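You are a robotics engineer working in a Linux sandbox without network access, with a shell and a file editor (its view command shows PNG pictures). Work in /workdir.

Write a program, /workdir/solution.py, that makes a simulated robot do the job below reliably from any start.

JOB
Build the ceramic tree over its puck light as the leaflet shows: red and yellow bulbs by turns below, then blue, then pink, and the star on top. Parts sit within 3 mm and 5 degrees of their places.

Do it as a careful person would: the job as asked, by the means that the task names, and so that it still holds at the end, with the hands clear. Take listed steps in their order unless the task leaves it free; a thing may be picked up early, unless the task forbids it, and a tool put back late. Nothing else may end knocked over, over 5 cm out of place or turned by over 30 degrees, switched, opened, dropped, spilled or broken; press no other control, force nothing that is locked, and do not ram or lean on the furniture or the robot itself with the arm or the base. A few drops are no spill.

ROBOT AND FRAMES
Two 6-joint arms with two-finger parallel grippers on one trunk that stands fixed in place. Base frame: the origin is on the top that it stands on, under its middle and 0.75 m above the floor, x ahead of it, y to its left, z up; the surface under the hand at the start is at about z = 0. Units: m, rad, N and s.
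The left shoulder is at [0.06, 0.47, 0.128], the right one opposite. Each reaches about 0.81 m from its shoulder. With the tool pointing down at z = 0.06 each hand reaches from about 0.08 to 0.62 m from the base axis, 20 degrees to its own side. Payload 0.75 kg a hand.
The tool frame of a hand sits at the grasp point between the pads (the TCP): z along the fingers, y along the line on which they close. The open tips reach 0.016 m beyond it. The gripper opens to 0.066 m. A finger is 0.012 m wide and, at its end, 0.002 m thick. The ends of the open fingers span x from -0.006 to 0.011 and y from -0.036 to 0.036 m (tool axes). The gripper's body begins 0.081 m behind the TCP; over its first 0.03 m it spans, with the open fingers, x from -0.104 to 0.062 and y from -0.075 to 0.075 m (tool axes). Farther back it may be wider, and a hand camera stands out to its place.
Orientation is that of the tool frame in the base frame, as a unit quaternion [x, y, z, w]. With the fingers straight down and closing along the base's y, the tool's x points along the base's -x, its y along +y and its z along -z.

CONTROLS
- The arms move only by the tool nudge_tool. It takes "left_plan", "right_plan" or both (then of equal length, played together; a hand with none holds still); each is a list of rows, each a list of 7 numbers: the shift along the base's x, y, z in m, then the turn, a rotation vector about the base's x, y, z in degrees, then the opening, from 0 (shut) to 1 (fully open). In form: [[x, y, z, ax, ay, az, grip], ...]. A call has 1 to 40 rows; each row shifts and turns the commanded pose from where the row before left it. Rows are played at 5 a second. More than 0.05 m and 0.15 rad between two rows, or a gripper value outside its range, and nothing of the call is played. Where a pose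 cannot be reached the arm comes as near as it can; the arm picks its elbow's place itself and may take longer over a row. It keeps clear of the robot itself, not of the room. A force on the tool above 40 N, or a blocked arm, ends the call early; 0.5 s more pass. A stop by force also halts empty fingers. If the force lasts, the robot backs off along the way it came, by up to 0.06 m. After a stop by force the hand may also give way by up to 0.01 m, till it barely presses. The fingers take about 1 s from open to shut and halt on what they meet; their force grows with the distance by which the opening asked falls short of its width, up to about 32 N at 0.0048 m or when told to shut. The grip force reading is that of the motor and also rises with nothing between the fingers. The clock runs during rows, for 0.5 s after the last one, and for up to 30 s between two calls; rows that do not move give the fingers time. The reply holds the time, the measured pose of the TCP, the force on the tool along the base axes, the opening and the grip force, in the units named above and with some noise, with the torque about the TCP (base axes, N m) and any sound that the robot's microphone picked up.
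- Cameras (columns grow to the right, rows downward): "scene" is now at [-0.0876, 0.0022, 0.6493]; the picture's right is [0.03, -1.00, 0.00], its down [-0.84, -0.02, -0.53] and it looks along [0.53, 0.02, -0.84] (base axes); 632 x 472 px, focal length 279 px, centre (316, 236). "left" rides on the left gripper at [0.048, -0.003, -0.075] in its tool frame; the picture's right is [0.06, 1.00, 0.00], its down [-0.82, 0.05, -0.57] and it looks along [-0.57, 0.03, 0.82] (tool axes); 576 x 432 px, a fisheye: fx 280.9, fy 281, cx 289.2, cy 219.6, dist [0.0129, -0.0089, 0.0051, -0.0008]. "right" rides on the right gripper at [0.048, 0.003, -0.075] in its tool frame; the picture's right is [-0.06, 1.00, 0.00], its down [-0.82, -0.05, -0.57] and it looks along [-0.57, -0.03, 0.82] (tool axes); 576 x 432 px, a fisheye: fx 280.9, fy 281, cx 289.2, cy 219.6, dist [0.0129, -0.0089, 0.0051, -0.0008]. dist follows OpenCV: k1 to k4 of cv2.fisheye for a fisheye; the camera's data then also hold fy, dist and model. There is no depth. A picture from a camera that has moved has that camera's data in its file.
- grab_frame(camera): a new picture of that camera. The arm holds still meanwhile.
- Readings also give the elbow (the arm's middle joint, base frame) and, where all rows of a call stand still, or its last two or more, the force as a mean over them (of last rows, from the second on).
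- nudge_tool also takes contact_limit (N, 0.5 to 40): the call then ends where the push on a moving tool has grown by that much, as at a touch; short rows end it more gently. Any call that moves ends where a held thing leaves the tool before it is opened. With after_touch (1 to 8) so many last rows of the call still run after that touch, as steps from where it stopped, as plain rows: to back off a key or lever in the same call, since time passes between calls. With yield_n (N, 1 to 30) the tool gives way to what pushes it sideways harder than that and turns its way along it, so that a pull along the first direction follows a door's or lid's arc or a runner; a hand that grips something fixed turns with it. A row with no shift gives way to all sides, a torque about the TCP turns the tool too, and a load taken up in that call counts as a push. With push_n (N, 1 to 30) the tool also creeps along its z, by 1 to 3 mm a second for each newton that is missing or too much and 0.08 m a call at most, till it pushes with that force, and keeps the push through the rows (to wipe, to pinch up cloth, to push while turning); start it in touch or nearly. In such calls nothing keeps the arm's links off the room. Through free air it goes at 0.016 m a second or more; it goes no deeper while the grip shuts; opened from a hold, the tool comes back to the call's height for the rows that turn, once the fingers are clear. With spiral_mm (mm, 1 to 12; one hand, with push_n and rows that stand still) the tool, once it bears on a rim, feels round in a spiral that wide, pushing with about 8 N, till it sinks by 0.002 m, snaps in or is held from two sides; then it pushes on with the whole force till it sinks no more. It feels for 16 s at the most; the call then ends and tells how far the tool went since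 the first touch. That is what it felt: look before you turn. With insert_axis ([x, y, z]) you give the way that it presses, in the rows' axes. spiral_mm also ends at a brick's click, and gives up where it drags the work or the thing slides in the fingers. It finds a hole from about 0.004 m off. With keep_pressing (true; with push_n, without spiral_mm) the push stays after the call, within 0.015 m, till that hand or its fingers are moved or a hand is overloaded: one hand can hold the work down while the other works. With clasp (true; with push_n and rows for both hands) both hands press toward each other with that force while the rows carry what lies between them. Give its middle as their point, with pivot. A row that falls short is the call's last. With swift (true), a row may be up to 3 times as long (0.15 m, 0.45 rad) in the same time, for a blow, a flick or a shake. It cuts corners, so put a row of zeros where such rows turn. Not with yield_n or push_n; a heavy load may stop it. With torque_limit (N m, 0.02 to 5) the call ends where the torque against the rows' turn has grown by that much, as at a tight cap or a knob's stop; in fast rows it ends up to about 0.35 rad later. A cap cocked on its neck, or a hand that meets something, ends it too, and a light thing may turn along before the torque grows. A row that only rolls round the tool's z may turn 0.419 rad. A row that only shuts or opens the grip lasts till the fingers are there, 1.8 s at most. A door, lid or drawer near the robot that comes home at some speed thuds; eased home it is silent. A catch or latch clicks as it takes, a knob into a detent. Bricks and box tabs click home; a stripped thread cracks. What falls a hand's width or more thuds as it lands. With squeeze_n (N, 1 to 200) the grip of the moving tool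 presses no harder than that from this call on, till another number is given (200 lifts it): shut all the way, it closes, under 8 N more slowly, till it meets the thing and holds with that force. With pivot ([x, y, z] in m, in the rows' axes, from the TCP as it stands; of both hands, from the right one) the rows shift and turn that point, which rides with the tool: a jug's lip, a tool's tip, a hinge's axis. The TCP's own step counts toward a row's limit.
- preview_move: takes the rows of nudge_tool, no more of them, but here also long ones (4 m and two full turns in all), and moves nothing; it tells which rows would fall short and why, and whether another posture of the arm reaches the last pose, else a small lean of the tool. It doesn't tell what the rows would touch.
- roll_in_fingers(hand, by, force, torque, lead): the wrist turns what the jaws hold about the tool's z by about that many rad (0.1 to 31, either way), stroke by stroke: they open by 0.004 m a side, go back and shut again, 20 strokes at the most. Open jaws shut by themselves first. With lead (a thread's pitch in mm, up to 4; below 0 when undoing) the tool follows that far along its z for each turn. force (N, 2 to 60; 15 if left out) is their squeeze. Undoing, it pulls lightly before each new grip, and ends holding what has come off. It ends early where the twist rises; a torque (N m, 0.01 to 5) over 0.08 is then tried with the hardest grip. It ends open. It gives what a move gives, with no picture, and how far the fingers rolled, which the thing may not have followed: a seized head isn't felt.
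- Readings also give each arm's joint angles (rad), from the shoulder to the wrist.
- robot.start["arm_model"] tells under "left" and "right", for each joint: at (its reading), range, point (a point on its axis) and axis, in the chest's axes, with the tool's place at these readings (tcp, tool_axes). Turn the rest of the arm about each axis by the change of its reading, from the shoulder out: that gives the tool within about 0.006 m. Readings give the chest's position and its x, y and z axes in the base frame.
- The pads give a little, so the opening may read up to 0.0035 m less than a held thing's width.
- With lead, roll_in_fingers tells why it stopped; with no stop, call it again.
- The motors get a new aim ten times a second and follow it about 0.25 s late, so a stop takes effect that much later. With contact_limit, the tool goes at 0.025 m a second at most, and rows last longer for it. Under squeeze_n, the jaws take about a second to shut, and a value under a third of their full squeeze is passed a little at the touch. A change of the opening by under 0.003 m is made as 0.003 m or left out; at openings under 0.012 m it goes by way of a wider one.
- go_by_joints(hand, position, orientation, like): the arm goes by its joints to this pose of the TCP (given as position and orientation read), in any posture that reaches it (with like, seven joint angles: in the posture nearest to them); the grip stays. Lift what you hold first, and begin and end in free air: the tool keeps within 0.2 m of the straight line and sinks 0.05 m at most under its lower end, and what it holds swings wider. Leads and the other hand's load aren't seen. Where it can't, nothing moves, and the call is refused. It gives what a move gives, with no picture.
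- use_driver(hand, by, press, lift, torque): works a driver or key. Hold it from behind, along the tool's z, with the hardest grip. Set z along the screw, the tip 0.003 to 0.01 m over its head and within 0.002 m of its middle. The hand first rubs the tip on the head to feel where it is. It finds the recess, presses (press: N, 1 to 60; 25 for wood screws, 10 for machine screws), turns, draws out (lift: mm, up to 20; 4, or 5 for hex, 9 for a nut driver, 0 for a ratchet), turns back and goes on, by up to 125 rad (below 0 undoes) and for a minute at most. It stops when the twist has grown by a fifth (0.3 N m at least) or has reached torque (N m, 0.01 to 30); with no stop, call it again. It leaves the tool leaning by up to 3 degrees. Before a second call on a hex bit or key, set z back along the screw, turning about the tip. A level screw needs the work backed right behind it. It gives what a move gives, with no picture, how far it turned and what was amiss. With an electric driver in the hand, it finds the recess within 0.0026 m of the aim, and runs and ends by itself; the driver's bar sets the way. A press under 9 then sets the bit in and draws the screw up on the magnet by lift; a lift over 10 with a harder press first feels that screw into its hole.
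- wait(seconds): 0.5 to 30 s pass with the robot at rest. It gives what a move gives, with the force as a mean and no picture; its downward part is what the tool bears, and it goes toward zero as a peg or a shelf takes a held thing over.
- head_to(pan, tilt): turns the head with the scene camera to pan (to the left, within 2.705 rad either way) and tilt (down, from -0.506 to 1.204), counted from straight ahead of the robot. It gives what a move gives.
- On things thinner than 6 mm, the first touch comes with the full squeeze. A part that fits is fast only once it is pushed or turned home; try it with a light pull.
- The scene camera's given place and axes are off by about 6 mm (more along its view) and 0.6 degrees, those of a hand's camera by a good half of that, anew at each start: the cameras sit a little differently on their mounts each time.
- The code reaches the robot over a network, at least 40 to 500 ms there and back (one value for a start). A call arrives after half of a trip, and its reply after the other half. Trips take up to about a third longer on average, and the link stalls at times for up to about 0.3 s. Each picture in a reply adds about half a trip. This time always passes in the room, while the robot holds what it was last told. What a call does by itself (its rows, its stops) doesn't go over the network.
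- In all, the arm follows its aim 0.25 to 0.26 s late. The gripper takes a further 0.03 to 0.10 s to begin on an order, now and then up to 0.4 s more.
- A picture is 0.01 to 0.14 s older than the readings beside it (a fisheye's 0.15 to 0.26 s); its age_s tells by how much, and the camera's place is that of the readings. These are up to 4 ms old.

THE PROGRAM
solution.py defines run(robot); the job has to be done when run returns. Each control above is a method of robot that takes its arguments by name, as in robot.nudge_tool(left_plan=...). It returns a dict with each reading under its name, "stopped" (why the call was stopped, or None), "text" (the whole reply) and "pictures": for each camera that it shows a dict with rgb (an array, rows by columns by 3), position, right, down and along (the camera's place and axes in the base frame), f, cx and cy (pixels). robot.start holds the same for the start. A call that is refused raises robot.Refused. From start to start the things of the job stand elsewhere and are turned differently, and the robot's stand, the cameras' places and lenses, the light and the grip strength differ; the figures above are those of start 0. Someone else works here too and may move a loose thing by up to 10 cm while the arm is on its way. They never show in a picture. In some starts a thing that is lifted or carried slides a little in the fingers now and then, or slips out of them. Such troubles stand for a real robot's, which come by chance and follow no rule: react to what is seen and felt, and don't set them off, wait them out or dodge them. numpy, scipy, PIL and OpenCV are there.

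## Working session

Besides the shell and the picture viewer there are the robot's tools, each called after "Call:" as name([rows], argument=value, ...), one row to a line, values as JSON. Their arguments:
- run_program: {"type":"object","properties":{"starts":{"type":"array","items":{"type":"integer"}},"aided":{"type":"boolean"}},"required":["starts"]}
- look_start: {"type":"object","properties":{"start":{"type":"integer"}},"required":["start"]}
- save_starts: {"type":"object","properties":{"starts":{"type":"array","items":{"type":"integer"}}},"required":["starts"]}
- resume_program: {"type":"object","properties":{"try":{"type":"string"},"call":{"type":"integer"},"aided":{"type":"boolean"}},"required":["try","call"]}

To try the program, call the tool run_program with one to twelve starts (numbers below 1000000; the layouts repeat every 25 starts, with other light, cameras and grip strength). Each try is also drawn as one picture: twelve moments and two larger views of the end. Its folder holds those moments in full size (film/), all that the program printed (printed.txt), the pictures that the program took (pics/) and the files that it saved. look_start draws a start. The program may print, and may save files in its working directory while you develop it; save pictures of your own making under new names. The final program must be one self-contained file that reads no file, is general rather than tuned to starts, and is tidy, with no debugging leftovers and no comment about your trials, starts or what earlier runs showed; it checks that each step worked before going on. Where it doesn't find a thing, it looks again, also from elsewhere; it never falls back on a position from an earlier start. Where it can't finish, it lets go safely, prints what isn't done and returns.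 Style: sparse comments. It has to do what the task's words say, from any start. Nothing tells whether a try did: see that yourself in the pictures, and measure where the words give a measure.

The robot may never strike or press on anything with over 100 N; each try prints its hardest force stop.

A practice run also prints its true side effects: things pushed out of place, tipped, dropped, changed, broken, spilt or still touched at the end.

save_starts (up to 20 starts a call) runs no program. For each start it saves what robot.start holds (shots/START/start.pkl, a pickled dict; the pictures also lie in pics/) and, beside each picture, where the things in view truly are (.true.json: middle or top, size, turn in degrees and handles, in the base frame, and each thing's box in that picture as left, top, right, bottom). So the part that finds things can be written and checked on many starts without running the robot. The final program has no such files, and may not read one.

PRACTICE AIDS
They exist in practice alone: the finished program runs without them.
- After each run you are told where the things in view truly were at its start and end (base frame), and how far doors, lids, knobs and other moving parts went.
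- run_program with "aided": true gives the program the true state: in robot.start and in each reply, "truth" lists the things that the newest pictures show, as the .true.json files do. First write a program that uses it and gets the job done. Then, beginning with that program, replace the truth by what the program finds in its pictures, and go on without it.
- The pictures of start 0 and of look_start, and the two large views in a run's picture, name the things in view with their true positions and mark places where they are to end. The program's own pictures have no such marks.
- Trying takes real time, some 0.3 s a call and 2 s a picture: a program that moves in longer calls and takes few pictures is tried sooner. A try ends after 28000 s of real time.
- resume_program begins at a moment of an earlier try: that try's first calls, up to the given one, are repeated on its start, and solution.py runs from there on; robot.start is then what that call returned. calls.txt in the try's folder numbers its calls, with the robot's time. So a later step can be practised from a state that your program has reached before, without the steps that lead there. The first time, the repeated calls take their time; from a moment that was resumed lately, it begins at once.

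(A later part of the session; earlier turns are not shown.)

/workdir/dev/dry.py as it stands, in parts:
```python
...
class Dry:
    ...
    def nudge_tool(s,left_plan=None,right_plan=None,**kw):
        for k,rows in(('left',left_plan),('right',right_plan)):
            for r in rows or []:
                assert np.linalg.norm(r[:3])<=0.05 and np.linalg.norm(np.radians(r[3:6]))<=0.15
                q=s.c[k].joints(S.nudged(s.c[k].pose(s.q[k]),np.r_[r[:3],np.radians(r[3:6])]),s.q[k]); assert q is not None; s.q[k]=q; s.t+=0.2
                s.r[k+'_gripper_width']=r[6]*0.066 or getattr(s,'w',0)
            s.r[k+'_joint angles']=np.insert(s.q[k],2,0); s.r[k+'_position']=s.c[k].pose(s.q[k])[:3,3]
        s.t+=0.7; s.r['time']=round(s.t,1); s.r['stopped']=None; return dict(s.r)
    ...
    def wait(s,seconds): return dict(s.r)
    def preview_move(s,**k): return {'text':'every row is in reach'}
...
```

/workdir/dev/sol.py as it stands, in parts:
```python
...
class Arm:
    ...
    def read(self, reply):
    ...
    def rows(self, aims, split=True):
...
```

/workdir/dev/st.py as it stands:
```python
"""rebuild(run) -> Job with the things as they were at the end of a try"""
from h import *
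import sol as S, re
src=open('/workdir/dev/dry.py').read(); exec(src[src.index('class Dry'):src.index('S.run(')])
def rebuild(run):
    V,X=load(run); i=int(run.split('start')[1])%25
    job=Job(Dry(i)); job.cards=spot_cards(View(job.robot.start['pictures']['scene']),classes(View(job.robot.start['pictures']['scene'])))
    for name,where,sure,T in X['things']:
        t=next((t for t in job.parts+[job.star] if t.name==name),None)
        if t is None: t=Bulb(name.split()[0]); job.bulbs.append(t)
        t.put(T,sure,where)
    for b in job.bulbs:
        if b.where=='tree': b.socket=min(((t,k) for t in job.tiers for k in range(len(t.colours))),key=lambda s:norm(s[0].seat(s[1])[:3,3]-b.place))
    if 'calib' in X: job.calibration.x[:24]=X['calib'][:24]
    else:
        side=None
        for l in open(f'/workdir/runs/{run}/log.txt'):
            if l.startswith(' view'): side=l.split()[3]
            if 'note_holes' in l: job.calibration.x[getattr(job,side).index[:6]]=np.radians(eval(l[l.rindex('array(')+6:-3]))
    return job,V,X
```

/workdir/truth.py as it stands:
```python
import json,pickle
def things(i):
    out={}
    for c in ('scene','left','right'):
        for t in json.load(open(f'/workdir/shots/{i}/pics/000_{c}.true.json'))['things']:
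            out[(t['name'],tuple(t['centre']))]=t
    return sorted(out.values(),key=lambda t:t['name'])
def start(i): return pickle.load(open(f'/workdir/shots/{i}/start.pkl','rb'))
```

Call:
resume_program(try="026_start23", call=180)

```text
start 23: the program ran to its end; ended at 250 s after 30 calls; force stops 0; side effects: tr large is still touched; picture: runs/027_start23/film.png
truly, at the start (base frame, m): puck light middle [0.115, 0.077, 0.018], turned 46.0 degrees; large tree tier middle [0.315, 0.297, 0.038], turned -3.0 degrees; red peg bulb middle [0.173, -0.288, 0.019], turned -2.0 degrees; yellow peg bulb middle [0.265, -0.369, 0.026], turned -90.0 degrees; red peg bulb middle [0.213, -0.067, 0.019], turned 113.0 degrees; yellow peg bulb middle [0.353, -0.252, 0.006], turned 88.0 degrees; red peg bulb middle [0.265, -0.243, 0.026], turned -90.0 degrees; yellow peg bulb middle [0.376, -0.255, 0.019], turned -140.0 degrees; medium tree tier middle [0.425, 0.11, 0.034], turned -73.0 degrees; blue peg bulb middle [0.223, -0.243, 0.026], turned -90.0 degrees; blue peg bulb middle [0.265, -0.327, 0.026], turned -90.0 degrees; blue peg bulb middle [0.374, -0.307, 0.019], turned -166.0 degrees; blue peg bulb middle [0.265, -0.201, 0.026], turned -90.0 degrees; blue peg bulb middle [0.2, -0.422, 0.006], turned 4.0 degrees; small tree tier middle [0.448, -0.171, 0.034], turned 110.0 degrees; pink peg bulb middle [0.307, -0.243, 0.026], turned -90.0 degrees
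truly, at the end (base frame, m): puck light middle [0.31, -0.049, 0.054], turned 67.0 degrees; large tree tier middle [0.277, 0.017, 0.16], turned -30.0 degrees; red peg bulb middle [0.173, -0.288, 0.019], turned -2.0 degrees; yellow peg bulb middle [0.265, -0.369, 0.026], turned -90.0 degrees; red peg bulb middle [0.213, -0.067, 0.019], turned 113.0 degrees; yellow peg bulb middle [0.353, -0.252, 0.006], turned 88.0 degrees; red peg bulb middle [0.265, -0.243, 0.026], turned -90.0 degrees; yellow peg bulb middle [0.376, -0.255, 0.019], turned -140.0 degrees; medium tree tier middle [0.425, 0.11, 0.034], turned -73.0 degrees; blue peg bulb middle [0.223, -0.243, 0.026], turned -90.0 degrees; blue peg bulb middle [0.265, -0.327, 0.026], turned -90.0 degrees; blue peg bulb middle [0.374, -0.307, 0.019], turned -166.0 degrees; blue peg bulb middle [0.265, -0.201, 0.026], turned -90.0 degrees; blue peg bulb middle [0.2, -0.422, 0.006], turned 4.0 degrees; small tree tier middle [0.448, -0.171, 0.034], turned 110.0 degrees; pink peg bulb middle [0.307, -0.243, 0.026], turned -90.0 degrees
start 217.0 [312.7 -46.1 156.9] 0.778 0.607 [1.0, -0.2, -4.3] None
go 218.0 [302.4 -24.9 141.1] 0.653 0.887 [4.1, -7.6, -2.8] None
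  w 219.1 [302.  -23.7 140.6] 0.649 0.894 [3.7, -7.1, -3.0] None
  w 220.2 [301.9 -23.6 140.8] 0.648 0.895 [2.5, -7.8, -3.6] None
  w 221.3 [301.9 -23.5 141. ] 0.648 0.895 [3.8, -5.9, -3.1] None
  w 222.4 [301.8 -23.5 141.1] 0.648 0.897 [3.8, -6.2, -3.3] None
go 223.2 [301.9 -23.  179.3] 0.648 0.77 [-1.3, 4.8, -5.2] None
  w 224.3 [301.8 -22.7 180.7] 0.648 0.764 [-2.2, 2.8, -7.0] None
  w 225.5 [301.9 -22.9 181.1] 0.648 0.763 [-1.5, 2.0, -6.5] None
  w 226.6 [301.9 -23.  181.5] 0.648 0.763 [-0.8, 3.3, -5.8] None
  w 227.7 [302.  -23.1 181.8] 0.648 0.761 [-0.8, 2.6, -7.0] None
go 228.5 [302.1 -24.  146.2] 0.644 0.885 [2.8, -7.2, -3.4] None
  w 229.6 [302.  -23.7 144.9] 0.644 0.89 [2.9, -7.3, -3.0] None
  w 230.7 [301.9 -23.6 145. ] 0.642 0.892 [3.1, -6.7, -3.3] None
  w 231.9 [301.9 -23.5 145.1] 0.642 0.892 [3.1, -5.5, -3.5] None
  w 233.0 [301.8 -23.4 145.3] 0.642 0.894 [2.0, -6.0, -4.5] None
go 234.6 [301.4 -22.3 183.1] 0.642 0.766 [-2.0, 4.3, -6.5] None
  w 235.7 [301.4 -22.2 183.8] 0.642 0.764 [-2.3, 4.0, -7.5] None
  w 236.8 [301.4 -22.4 184.2] 0.642 0.763 [-2.9, 3.4, -6.0] None
  w 237.9 [301.5 -22.4 184.3] 0.642 0.761 [-2.2, 3.3, -7.4] None
  w 239.0 [301.5 -22.5 184.6] 0.642 0.761 [-1.1, 4.0, -6.2] None
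go 240.1 [279.7  23.3 176.7] 0.415 1.166 [1.9, -5.4, -3.3] None
  w 241.2 [279.3  24.4 175.6] 0.414 1.173 [1.6, -6.4, -3.0] None
  w 242.3 [279.2  24.6 175.7] 0.412 1.175 [2.6, -5.2, -3.6] None
  w 243.4 [279.1  24.7 175.8] 0.412 1.175 [2.4, -4.5, -4.0] None
  w 244.5 [279.   24.8 176. ] 0.41 1.176 [2.2, -4.0, -3.0] None
go 245.3 [278.4  25.3 207.8] 0.41 1.072 [-0.7, 1.0, -7.0] None
  w 246.5 [278.4  25.  209.5] 0.41 1.066 [-0.7, 1.5, -5.3] None
  w 247.6 [278.4  24.9 210. ] 0.41 1.065 [-0.7, 0.9, -5.7] None
  w 248.7 [278.5  24.8 210.4] 0.408 1.065 [-0.1, 0.5, -6.0] None
  w 249.8 [278.5  24.7 210.9] 0.408 1.063 [-0.5, 1.1, -5.8] None
```

```bash
cd /workdir/dev; cat > t60.py <<'E'
from st import *
job,V,X=rebuild('026_start23')
M=[m for m in X['moves'] if 214<m['time']<219]
a=job.left
for m in M: print(m['by'],m['aim']-m['q'])
prev,m=M[1],M[2]
a.aim=prev['aim']; a.q=prev['q']; a.opening=0
base=prev['aim']-prev['q']
aims=[];last=a.q;way=np.zeros(6)
for q in m['path']:
    way=np.where(np.abs(q-last)>4e-4,np.sign(q-last),way); aims.append(q+base+way*a.lag.friction); last=q
print(np.round(a.rows(aims),4).tolist())
E
python3 t60.py
```

```text
travel [ 0.008 -0.004 -0.014 -0.024 -0.007  0.008]
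recover [ 0.008 -0.005 -0.014 -0.024 -0.006  0.008]
travel [0. 0. 0. 0. 0. 0.]
[[-0.0072, 0.0147, 0.0231, -0.7721, -0.3773, -0.0095, 0.0], [-0.0068, 0.0138, 0.0146, 0.0001, -0.0002, -0.0029, 0.0], [0.0, 0.0, 0.0, 0.0, 0.0, 0.0, 0.0], [-0.0211, 0.0196, -0.0007, 0.4657, 0.1611, 0.0973, 0.0], [-0.0203, 0.02, -0.0007, 0.418, 0.2533, 0.0363, 0.0], [-0.0203, 0.02, -0.0007, 0.4226, 0.2309, 0.0305, 0.0], [-0.0202, 0.0201, -0.0007, 0.426, 0.209, 0.0226, 0.0], [-0.0202, 0.0201, -0.0007, 0.4281, 0.1882, 0.0135, 0.0], [-0.0202, 0.0201, -0.0007, 0.4289, 0.1688, 0.0038, 0.0], [0.0, 0.0, 0.0, 0.0, 0.0, 0.0, 0.0], [0.0006, -0.0021, -0.0458, 1.9751, 0.5947, -0.0468, 0.0], [-0.0001, 0.0001, -0.0318, -0.0056, 0.0198, -0.0515, 0.0]]
```

```bash
cd /workdir; cat > solution.py <<'E'
import numpy as np
ROWS=[[-0.0072, 0.0147, 0.0231, -0.7721, -0.3773, -0.0095, 0.0], [-0.0068, 0.0138, 0.0146, 0.0001, -0.0002, -0.0029, 0.0], [0.0, 0.0, 0.0, 0.0, 0.0, 0.0, 0.0], [-0.0211, 0.0196, -0.0007, 0.4657, 0.1611, 0.0973, 0.0], [-0.0203, 0.02, -0.0007, 0.418, 0.2533, 0.0363, 0.0], [-0.0203, 0.02, -0.0007, 0.4226, 0.2309, 0.0305, 0.0], [-0.0202, 0.0201, -0.0007, 0.426, 0.209, 0.0226, 0.0], [-0.0202, 0.0201, -0.0007, 0.4281, 0.1882, 0.0135, 0.0], [-0.0202, 0.0201, -0.0007, 0.4289, 0.1688, 0.0038, 0.0]]
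def run(robot):
    def show(tag, r):
        print(tag, r['time'], np.round(np.array(r['left_position'])*1000,1), r['left_joint angles'][1], r['left_joint angles'][3], r['left_wrist_force'], r['stopped'])
        return r
    show('start', robot.start)
    print(robot.preview_move(left_plan=ROWS)['text'])
    r=show('go', robot.nudge_tool(left_plan=ROWS))
    print(r['text'])
    for _ in range(2): show('  w', robot.wait(seconds=0.5))
E
```

```text
(no output)
```

Call:
resume_program(try="026_start23", call=180)

```text
start 23: the program ran to its end; ended at 221 s after 4 calls; force stops 0; side effects: tr large is still touched; picture: runs/028_start23/film.png
truly, at the start (base frame, m): puck light middle [0.115, 0.077, 0.018], turned 46.0 degrees; large tree tier middle [0.315, 0.297, 0.038], turned -3.0 degrees; red peg bulb middle [0.173, -0.288, 0.019], turned -2.0 degrees; yellow peg bulb middle [0.265, -0.369, 0.026], turned -90.0 degrees; red peg bulb middle [0.213, -0.067, 0.019], turned 113.0 degrees; yellow peg bulb middle [0.353, -0.252, 0.006], turned 88.0 degrees; red peg bulb middle [0.265, -0.243, 0.026], turned -90.0 degrees; yellow peg bulb middle [0.376, -0.255, 0.019], turned -140.0 degrees; medium tree tier middle [0.425, 0.11, 0.034], turned -73.0 degrees; blue peg bulb middle [0.223, -0.243, 0.026], turned -90.0 degrees; blue peg bulb middle [0.265, -0.327, 0.026], turned -90.0 degrees; blue peg bulb middle [0.374, -0.307, 0.019], turned -166.0 degrees; blue peg bulb middle [0.265, -0.201, 0.026], turned -90.0 degrees; blue peg bulb middle [0.2, -0.422, 0.006], turned 4.0 degrees; small tree tier middle [0.448, -0.171, 0.034], turned 110.0 degrees; pink peg bulb middle [0.307, -0.243, 0.026], turned -90.0 degrees
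truly, at the end (base frame, m): large tree tier middle [0.302, -0.035, 0.083], turned -30.0 degrees; red peg bulb middle [0.173, -0.288, 0.019], turned -2.0 degrees; yellow peg bulb middle [0.265, -0.369, 0.026], turned -90.0 degrees; red peg bulb middle [0.213, -0.067, 0.019], turned 113.0 degrees; yellow peg bulb middle [0.353, -0.252, 0.006], turned 88.0 degrees; red peg bulb middle [0.265, -0.243, 0.026], turned -90.0 degrees; yellow peg bulb middle [0.376, -0.255, 0.019], turned -140.0 degrees; medium tree tier middle [0.425, 0.11, 0.034], turned -73.0 degrees; blue peg bulb middle [0.223, -0.243, 0.026], turned -90.0 degrees; blue peg bulb middle [0.265, -0.327, 0.026], turned -90.0 degrees; blue peg bulb middle [0.374, -0.307, 0.019], turned -166.0 degrees; blue peg bulb middle [0.265, -0.201, 0.026], turned -90.0 degrees; blue peg bulb middle [0.2, -0.422, 0.006], turned 4.0 degrees; small tree tier middle [0.448, -0.171, 0.034], turned 110.0 degrees; pink peg bulb middle [0.307, -0.243, 0.026], turned -90.0 degrees; pink peg bulb middle [0.223, -0.285, 0.026], turned -90.0 degrees
start 217.0 [312.7 -46.1 156.9] 0.778 0.607 [1.0, -0.2, -4.3] None
every row is in reach
go 218.6 [299.  -23.3 134.9] 0.703 0.815 [-3.1, 6.9, -3.7] stopped in row 5 (left hand): the arm was blocked; the commanded pose is now the measured one
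time: 218.6
left_position: [0.299, -0.0233, 0.1349]
left_orientation: [0.496, 0.868, -0.017, 0.016]
left_wrist_force: [-3.1, 6.9, -3.7]
left_wrist_torque: [0.04, -0.04, 0.01]
left_gripper_width: 0.0439
left_gripper_force: 25.7
left_joint angles: [1.115, 0.703, 0.0, 0.815, 0.01, 1.578, 0.077]
left_elbow: [0.1651, 0.255, 0.318]
right_position: [0.3391, -0.4508, 0.3005]
right_orientation: [0.011, 1.0, -0.002, -0.002]
right_wrist_force: [1.1, 0.0, -0.6]
right_wrist_torque: [-0.03, -0.01, 0.04]
right_gripper_width: 0.066
right_gripper_force: 0.2
right_joint angles: [0.072, -0.236, 0.0, 1.583, -0.003, 1.799, 0.093]
right_elbow: [0.0482, -0.4709, 0.434]
left joints allow a turn about the tool's z of: [3.142, -2.967]
chest position: [0.0001, 0.0002, 0.128]
chest axes: [[1.0, 0.0001, 0.0], [-0.0001, 1.0, 0.0], [0.0, 0.0, 1.0]]
head pan, tilt: [-0.065, 1.025]
stops so far: 1
stopped in row 5 (left hand): the arm was blocked; the commanded pose is now the measured one
  w 219.7 [300.3 -24.  134.3] 0.71 0.801 [-3.4, 6.9, -4.7] None
  w 220.8 [300.4 -24.2 134.2] 0.712 0.801 [-3.9, 4.7, -5.2] None
```

```bash
cd /workdir; python3 - <<'E'
s=open('solution.py').read()
i=s.index("    print(robot.preview")
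s=s[:i]+'''    def back(rows): return [[-x for x in r[:6]]+[0] for r in rows[::-1]]
    def slow(rows,n): return [[x/n for x in r] for r in rows for _ in range(n)]
    for rows in (ROWS[:1],ROWS[1:3],slow(ROWS[3:6],3),back(slow(ROWS[3:6],3)),slow(ROWS[3:6],2),back(slow(ROWS[3:6],2)),ROWS[3:4],back(ROWS[3:4]),ROWS[3:6]):
        r=show('go %d'%len(rows), robot.nudge_tool(left_plan=rows))
        if r['stopped']: break
'''
open('solution.py','w').write(s)
E
```

```text
(no output)
```

Call:
resume_program(try="026_start23", call=180)

```text
start 23: the program ran to its end; ended at 219 s after 2 calls; force stops 0; side effects: tr large is still touched; picture: runs/029_start23/film.png
truly, at the start (base frame, m): puck light middle [0.115, 0.077, 0.018], turned 46.0 degrees; large tree tier middle [0.315, 0.297, 0.038], turned -3.0 degrees; red peg bulb middle [0.173, -0.288, 0.019], turned -2.0 degrees; yellow peg bulb middle [0.265, -0.369, 0.026], turned -90.0 degrees; red peg bulb middle [0.213, -0.067, 0.019], turned 113.0 degrees; yellow peg bulb middle [0.353, -0.252, 0.006], turned 88.0 degrees; red peg bulb middle [0.265, -0.243, 0.026], turned -90.0 degrees; yellow peg bulb middle [0.376, -0.255, 0.019], turned -140.0 degrees; medium tree tier middle [0.425, 0.11, 0.034], turned -73.0 degrees; blue peg bulb middle [0.223, -0.243, 0.026], turned -90.0 degrees; blue peg bulb middle [0.265, -0.327, 0.026], turned -90.0 degrees; blue peg bulb middle [0.374, -0.307, 0.019], turned -166.0 degrees; blue peg bulb middle [0.265, -0.201, 0.026], turned -90.0 degrees; blue peg bulb middle [0.2, -0.422, 0.006], turned 4.0 degrees; small tree tier middle [0.448, -0.171, 0.034], turned 110.0 degrees; pink peg bulb middle [0.307, -0.243, 0.026], turned -90.0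 degrees
truly, at the end (base frame, m): large tree tier middle [0.303, -0.038, 0.082], turned -30.0 degrees; red peg bulb middle [0.173, -0.288, 0.019], turned -2.0 degrees; yellow peg bulb middle [0.265, -0.369, 0.026], turned -90.0 degrees; red peg bulb middle [0.213, -0.067, 0.019], turned 113.0 degrees; yellow peg bulb middle [0.353, -0.252, 0.006], turned 88.0 degrees; red peg bulb middle [0.265, -0.243, 0.026], turned -90.0 degrees; yellow peg bulb middle [0.376, -0.255, 0.019], turned -140.0 degrees; medium tree tier middle [0.425, 0.11, 0.034], turned -73.0 degrees; blue peg bulb middle [0.223, -0.243, 0.026], turned -90.0 degrees; blue peg bulb middle [0.265, -0.327, 0.026], turned -90.0 degrees; blue peg bulb middle [0.374, -0.307, 0.019], turned -166.0 degrees; blue peg bulb middle [0.265, -0.201, 0.026], turned -90.0 degrees; blue peg bulb middle [0.2, -0.422, 0.006], turned 4.0 degrees; small tree tier middle [0.448, -0.171, 0.034], turned 110.0 degrees; pink peg bulb middle [0.307, -0.243, 0.026], turned -90.0 degrees; pink peg bulb middle [0.223, -0.285, 0.026], turned -90.0 degrees
start 217.0 [312.7 -46.1 156.9] 0.778 0.607 [1.0, -0.2, -4.3] None
go 1 217.9 [307.9 -35.9 141.3] 0.756 0.696 [6.7, -12.8, -0.4] None
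go 2 219.1 [302.  -26.2 132.7] 0.728 0.777 [0.2, -0.5, 1.3] stopped in row 2 (left hand): the arm was blocked; the commanded pose is now the measured one
```

```bash
cd /workdir; python3 - <<'E'
s=open('solution.py').read()
i=s.index("    def back")
s=s[:i]+'''    def go(*rows):
        return show('go %s'%(rows,), robot.nudge_tool(left_plan=[[x/1000,y/1000,z/1000,0,0,0,0] for x,y,z in rows]))
    for _ in range(4): go((0,0,8))
    for _ in range(10):
        if go((-2.5,5,0))['stopped']: break
    for _ in range(3): show('  w', robot.wait(seconds=1))
    for _ in range(6):
        if go((-5,10,0))['stopped']: break
'''
open('solution.py','w').write(s)
E
```

```text
(no output)
```

Call:
resume_program(try="026_start23", call=180)

```text
start 23: the program ran to its end; ended at 238 s after 23 calls; force stops 0; side effects: tr large is still touched; picture: runs/030_start23/film.png
truly, at the start (base frame, m): puck light middle [0.115, 0.077, 0.018], turned 46.0 degrees; large tree tier middle [0.315, 0.297, 0.038], turned -3.0 degrees; red peg bulb middle [0.173, -0.288, 0.019], turned -2.0 degrees; yellow peg bulb middle [0.265, -0.369, 0.026], turned -90.0 degrees; red peg bulb middle [0.213, -0.067, 0.019], turned 113.0 degrees; yellow peg bulb middle [0.353, -0.252, 0.006], turned 88.0 degrees; red peg bulb middle [0.265, -0.243, 0.026], turned -90.0 degrees; yellow peg bulb middle [0.376, -0.255, 0.019], turned -140.0 degrees; medium tree tier middle [0.425, 0.11, 0.034], turned -73.0 degrees; blue peg bulb middle [0.223, -0.243, 0.026], turned -90.0 degrees; blue peg bulb middle [0.265, -0.327, 0.026], turned -90.0 degrees; blue peg bulb middle [0.374, -0.307, 0.019], turned -166.0 degrees; blue peg bulb middle [0.265, -0.201, 0.026], turned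 -90.0 degrees; blue peg bulb middle [0.2, -0.422, 0.006], turned 4.0 degrees; small tree tier middle [0.448, -0.171, 0.034], turned 110.0 degrees; pink peg bulb middle [0.307, -0.243, 0.026], turned -90.0 degrees
truly, at the end (base frame, m): puck light middle [0.31, -0.051, 0.054], turned 65.0 degrees; large tree tier middle [0.258, 0.056, 0.132], turned -30.0 degrees; red peg bulb middle [0.173, -0.288, 0.019], turned -2.0 degrees; yellow peg bulb middle [0.265, -0.369, 0.026], turned -90.0 degrees; red peg bulb middle [0.213, -0.067, 0.019], turned 113.0 degrees; yellow peg bulb middle [0.353, -0.252, 0.006], turned 88.0 degrees; red peg bulb middle [0.265, -0.243, 0.026], turned -90.0 degrees; yellow peg bulb middle [0.376, -0.255, 0.019], turned -140.0 degrees; medium tree tier middle [0.425, 0.11, 0.034], turned -73.0 degrees; blue peg bulb middle [0.223, -0.243, 0.026], turned -90.0 degrees; blue peg bulb middle [0.265, -0.327, 0.026], turned -90.0 degrees; blue peg bulb middle [0.374, -0.307, 0.019], turned -166.0 degrees; blue peg bulb middle [0.265, -0.201, 0.026], turned -90.0 degrees; blue peg bulb middle [0.2, -0.422, 0.006], turned 4.0 degrees; small tree tier middle [0.448, -0.171, 0.034], turned 110.0 degrees; pink peg bulb middle [0.307, -0.243, 0.026], turned -90.0 degrees
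start 217.0 [312.7 -46.1 156.9] 0.778 0.607 [1.0, -0.2, -4.3] None
go ((0, 0, 8),) 217.9 [312.6 -46.  169.2] 0.784 0.559 [-3.4, 7.5, -6.8] None
go ((0, 0, 8),) 218.7 [313.  -46.2 177.8] 0.812 0.475 [-3.6, 7.5, -6.8] None
go ((0, 0, 8),) 219.5 [313.2 -46.5 186. ] 0.855 0.363 [-3.7, 4.8, -6.5] None
go ((0, 0, 8),) 220.3 [312.8 -45.4 192.9] 0.885 0.279 [-1.7, 3.2, -4.3] None
go ((-2.5, 5, 0),) 221.2 [312.8 -45.5 163.4] 0.881 0.386 [4.8, -8.2, -3.2] None
go ((-2.5, 5, 0),) 222.0 [310.3 -39.9 170.5] 0.805 0.511 [4.9, -8.8, -1.7] None
go ((-2.5, 5, 0),) 222.8 [307.8 -34.6 170.8] 0.754 0.604 [4.1, -8.4, -1.8] None
go ((-2.5, 5, 0),) 223.6 [305.3 -29.6 170.7] 0.71 0.682 [4.3, -9.2, -2.2] None
go ((-2.5, 5, 0),) 224.4 [302.9 -24.6 172.2] 0.674 0.745 [4.1, -8.1, -2.0] None
go ((-2.5, 5, 0),) 225.3 [300.4 -19.7 173. ] 0.641 0.801 [3.9, -7.9, -2.9] None
go ((-2.5, 5, 0),) 226.1 [298.2 -14.9 173.5] 0.611 0.85 [3.1, -6.3, -3.0] None
go ((-2.5, 5, 0),) 226.9 [295.5  -9.6 174.4] 0.581 0.901 [4.2, -7.5, -2.2] None
go ((-2.5, 5, 0),) 227.8 [293.1  -4.3 174.9] 0.552 0.948 [3.6, -7.3, -2.4] None
go ((-2.5, 5, 0),) 228.6 [290.7   0.7 176. ] 0.525 0.99 [3.9, -6.9, -2.8] None
  w 230.2 [290.5   1.  176. ] 0.524 0.991 [2.9, -5.8, -3.2] None
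  w 231.8 [290.4   1.2 176.3] 0.524 0.993 [1.6, -6.0, -3.0] None
  w 233.4 [290.3   1.2 176.2] 0.522 0.995 [3.1, -5.9, -2.7] None
go ((-5, 10, 0),) 234.2 [285.8  10.4 177.4] 0.476 1.065 [2.3, -5.3, -2.4] None
go ((-5, 10, 0),) 235.1 [280.8  20.7 178.3] 0.428 1.141 [3.8, -5.9, -3.0] None
go ((-5, 10, 0),) 235.9 [275.5  31.  179.9] 0.382 1.21 [3.5, -5.2, -2.6] None
go ((-5, 10, 0),) 236.7 [270.6  41.3 180.8] 0.339 1.272 [2.6, -5.2, -2.3] None
go ((-5, 10, 0),) 237.5 [265.8  50.9 182.3] 0.295 1.332 [2.2, -5.2, -3.0] None
go ((-5, 10, 0),) 238.4 [260.6  60.9 183.3] 0.255 1.388 [2.1, -4.9, -3.4] None
```

```bash
cd /workdir; python3 - <<'E'
s=open('solution.py').read()
i=s.index("    def go")
s=s[:i]+'''    def slow(rows,n): return [[x/n for x in r] for r in rows for _ in range(n)]
    for rows in (slow(ROWS[:1],8),):
        r=show('go %d'%len(rows), robot.nudge_tool(left_plan=rows))
    for _ in range(3): show('  w', robot.wait(seconds=1))
    for rows in (slow(ROWS[1:2],8),slow(ROWS[3:4],8),slow(ROWS[4:5],4),slow(ROWS[5:6],2),ROWS[6:9]):
        r=show('go %d'%len(rows), robot.nudge_tool(left_plan=rows))
        if r['stopped']: break
'''
open('solution.py','w').write(s)
E
```

```text
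(no output)
```

Call:
resume_program(try="026_start23", call=180)

```text
start 23: the program ran to its end; ended at 232 s after 9 calls; force stops 0; side effects: tr large is still touched; picture: runs/031_start23/film.png
truly, at the start (base frame, m): puck light middle [0.115, 0.077, 0.018], turned 46.0 degrees; large tree tier middle [0.315, 0.297, 0.038], turned -3.0 degrees; red peg bulb middle [0.173, -0.288, 0.019], turned -2.0 degrees; yellow peg bulb middle [0.265, -0.369, 0.026], turned -90.0 degrees; red peg bulb middle [0.213, -0.067, 0.019], turned 113.0 degrees; yellow peg bulb middle [0.353, -0.252, 0.006], turned 88.0 degrees; red peg bulb middle [0.265, -0.243, 0.026], turned -90.0 degrees; yellow peg bulb middle [0.376, -0.255, 0.019], turned -140.0 degrees; medium tree tier middle [0.425, 0.11, 0.034], turned -73.0 degrees; blue peg bulb middle [0.223, -0.243, 0.026], turned -90.0 degrees; blue peg bulb middle [0.265, -0.327, 0.026], turned -90.0 degrees; blue peg bulb middle [0.374, -0.307, 0.019], turned -166.0 degrees; blue peg bulb middle [0.265, -0.201, 0.026], turned -90.0 degrees; blue peg bulb middle [0.2, -0.422, 0.006], turned 4.0 degrees; small tree tier middle [0.448, -0.171, 0.034], turned 110.0 degrees; pink peg bulb middle [0.307, -0.243, 0.026], turned -90.0 degrees
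truly, at the end (base frame, m): puck light middle [0.31, -0.051, 0.054], turned 65.0 degrees; large tree tier middle [0.176, 0.095, 0.14], turned -30.0 degrees; red peg bulb middle [0.173, -0.288, 0.019], turned -2.0 degrees; yellow peg bulb middle [0.265, -0.369, 0.026], turned -90.0 degrees; red peg bulb middle [0.213, -0.067, 0.019], turned 113.0 degrees; yellow peg bulb middle [0.353, -0.252, 0.006], turned 88.0 degrees; red peg bulb middle [0.265, -0.243, 0.026], turned -90.0 degrees; yellow peg bulb middle [0.376, -0.255, 0.019], turned -140.0 degrees; medium tree tier middle [0.425, 0.11, 0.034], turned -73.0 degrees; blue peg bulb middle [0.223, -0.243, 0.026], turned -90.0 degrees; blue peg bulb middle [0.265, -0.327, 0.026], turned -90.0 degrees; blue peg bulb middle [0.374, -0.307, 0.019], turned -166.0 degrees; blue peg bulb middle [0.265, -0.201, 0.026], turned -90.0 degrees; blue peg bulb middle [0.2, -0.422, 0.006], turned 4.0 degrees; small tree tier middle [0.448, -0.171, 0.034], turned 110.0 degrees; pink peg bulb middle [0.307, -0.243, 0.026], turned -90.0 degrees
start 217.0 [312.7 -46.1 156.9] 0.778 0.607 [1.0, -0.2, -4.3] None
go 8 219.3 [308.3 -36.5 161.7] 0.726 0.688 [4.4, -7.8, -2.6] None
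  w 220.9 [308.2 -36.2 162. ] 0.724 0.689 [3.6, -6.7, -3.0] None
  w 222.5 [308.3 -35.9 162.3] 0.723 0.691 [2.4, -7.4, -3.6] None
  w 224.1 [308.2 -35.7 162.7] 0.721 0.691 [3.0, -6.3, -2.6] None
go 8 226.3 [301.8 -22.1 178. ] 0.646 0.777 [4.6, -7.8, -2.1] None
go 8 228.5 [281.9  -1.6 180.4] 0.513 0.997 [4.0, -6.9, -2.3] None
go 4 230.0 [262.1  18.5 183.4] 0.405 1.159 [2.2, -6.4, -3.3] None
go 2 231.0 [240.7  38.5 184.8] 0.305 1.309 [2.1, -4.8, -2.2] None
go 3 232.2 [180.4  98.4 191. ] 0.049 1.639 [1.3, -3.9, -2.3] None
```

```bash
cd /workdir; n=$(grep -n "STEP fit_bulb \['medium" runs/026_start23/log.txt | head -1 | cut -d: -f1); sed -n "$n,+14p" runs/026_start23/log.txt | cut -c1-200; sed -n "$n,\$p" runs/026_start23/log.txt | cut -c1-80 | sort | uniq -c | sort -rn | head; grep -n "blue bulb" runs/026_start23/log.txt | head; cat dev/dry.py
```

```text
STEP fit_bulb ['medium tier'] 616.1
  plan ('blue bulb', inf, None, None)
  plan ('blue bulb', inf, None, None)
  plan ('blue bulb', inf, None, None)
  plan ('blue bulb', inf, None, None)
  plan ('blue bulb', inf, None, None)
  plan ('blue bulb', inf, None, None)
  plan ('blue bulb', inf, None, None)
  plan ('blue bulb', inf, None, None)
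  plan ('blue bulb', inf, None, None)
  plan ('blue bulb', inf, None, None)
  plan ('blue bulb', inf, None, None)
  plan ('blue bulb', inf, None, None)
  plan ('blue bulb', inf, None, None)
  plan ('blue bulb', inf, None, None)
    880   plan ('blue bulb', inf, None, None)
      8 TROUBLE the blue bulb cannot be taken where it lies
      8 STEP fit_bulb ['medium tier'] 616.1
      1    move travel r [ 340.3 -451.5  299. ] err [ 0.2 -0.4 -1.  -0.1  0.1  0.1] w 66
80:  sight ('blue bulb', True, array([ 199.5, -403.6,    6.1,   66.4,   71.1,  -66.4]), 'moved', array([-0.5,  0.4,  0. ,  0. ,  0. , -0.1]))
103:  sight ('blue bulb', False, array([ 197.2, -391.9,    0. ,    0. ,    0. ,    0. ]), 'moved', array([0., 0., 0., 0., 0., 0.]))
115:  sight ('blue bulb', False, array([ 192.9, -393.4,    0. ,    0. ,    0. ,    0. ]), 'moved', array([0., 0., 0., 0., 0., 0.]))
285:  sight ('blue bulb', False, array([ 200.2, -390.2,    0. ,    0. ,    0. ,    0. ]), 'moved', array([0., 0., 0., 0., 0., 0.]))
297:  sight ('blue bulb', False, array([ 279.5, -355.6,    0. ,    0. ,    0. ,    0. ]), 'moved', array([0., 0., 0., 0., 0., 0.]))
300:  sight ('blue bulb', False, array([ 279.5, -355.6,    0. ,    0. ,    0. ,    0. ]), 'moved', array([0., 0., 0., 0., 0., 0.]))
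541:  plan ('blue bulb', inf, None, None)
542:  plan ('blue bulb', inf, None, None)
543:  plan ('blue bulb', inf, None, None)
544:  plan ('blue bulb', inf, None, None)
"""kinematic stand-in for the robot: catches plain bugs before a real try"""
import sys; sys.path[:0]=['/workdir','/workdir/dev']
import importlib,numpy as np,os
from truth import *
os.chdir('/tmp'); S=importlib.import_module('solution')
class Dry:
    class Refused(Exception): pass
    def __init__(s,i):
        s.start=start(i); s.r=dict(s.start); s.t=0
        s.c={k:S.Chain(s.start['arm_model'][k],np.array(s.start['chest position'],float)) for k in('left','right')}
        s.q={k:np.array(s.start[k+'_joint angles'])[S.Chain.JOINTS] for k in s.c}
    def nudge_tool(s,left_plan=None,right_plan=None,**kw):
        for k,rows in(('left',left_plan),('right',right_plan)):
            for r in rows or []:
                assert np.linalg.norm(r[:3])<=0.05 and np.linalg.norm(np.radians(r[3:6]))<=0.15
                q=s.c[k].joints(S.nudged(s.c[k].pose(s.q[k]),np.r_[r[:3],np.radians(r[3:6])]),s.q[k]); assert q is not None; s.q[k]=q; s.t+=0.2
                s.r[k+'_gripper_width']=r[6]*0.066 or getattr(s,'w',0)
            s.r[k+'_joint angles']=np.insert(s.q[k],2,0); s.r[k+'_position']=s.c[k].pose(s.q[k])[:3,3]
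        s.t+=0.7; s.r['time']=round(s.t,1); s.r['stopped']=None; return dict(s.r)
    def grab_frame(s,camera):
        p=dict(s.start['pictures'][camera])
        if camera!='scene': p['rgb']=p['rgb']*0+128
        return {'pictures':{camera:p}}
    def wait(s,seconds): return dict(s.r)
    def preview_move(s,**k): return {'text':'every row is in reach'}
S.run(Dry(int(sys.argv[1])))
```

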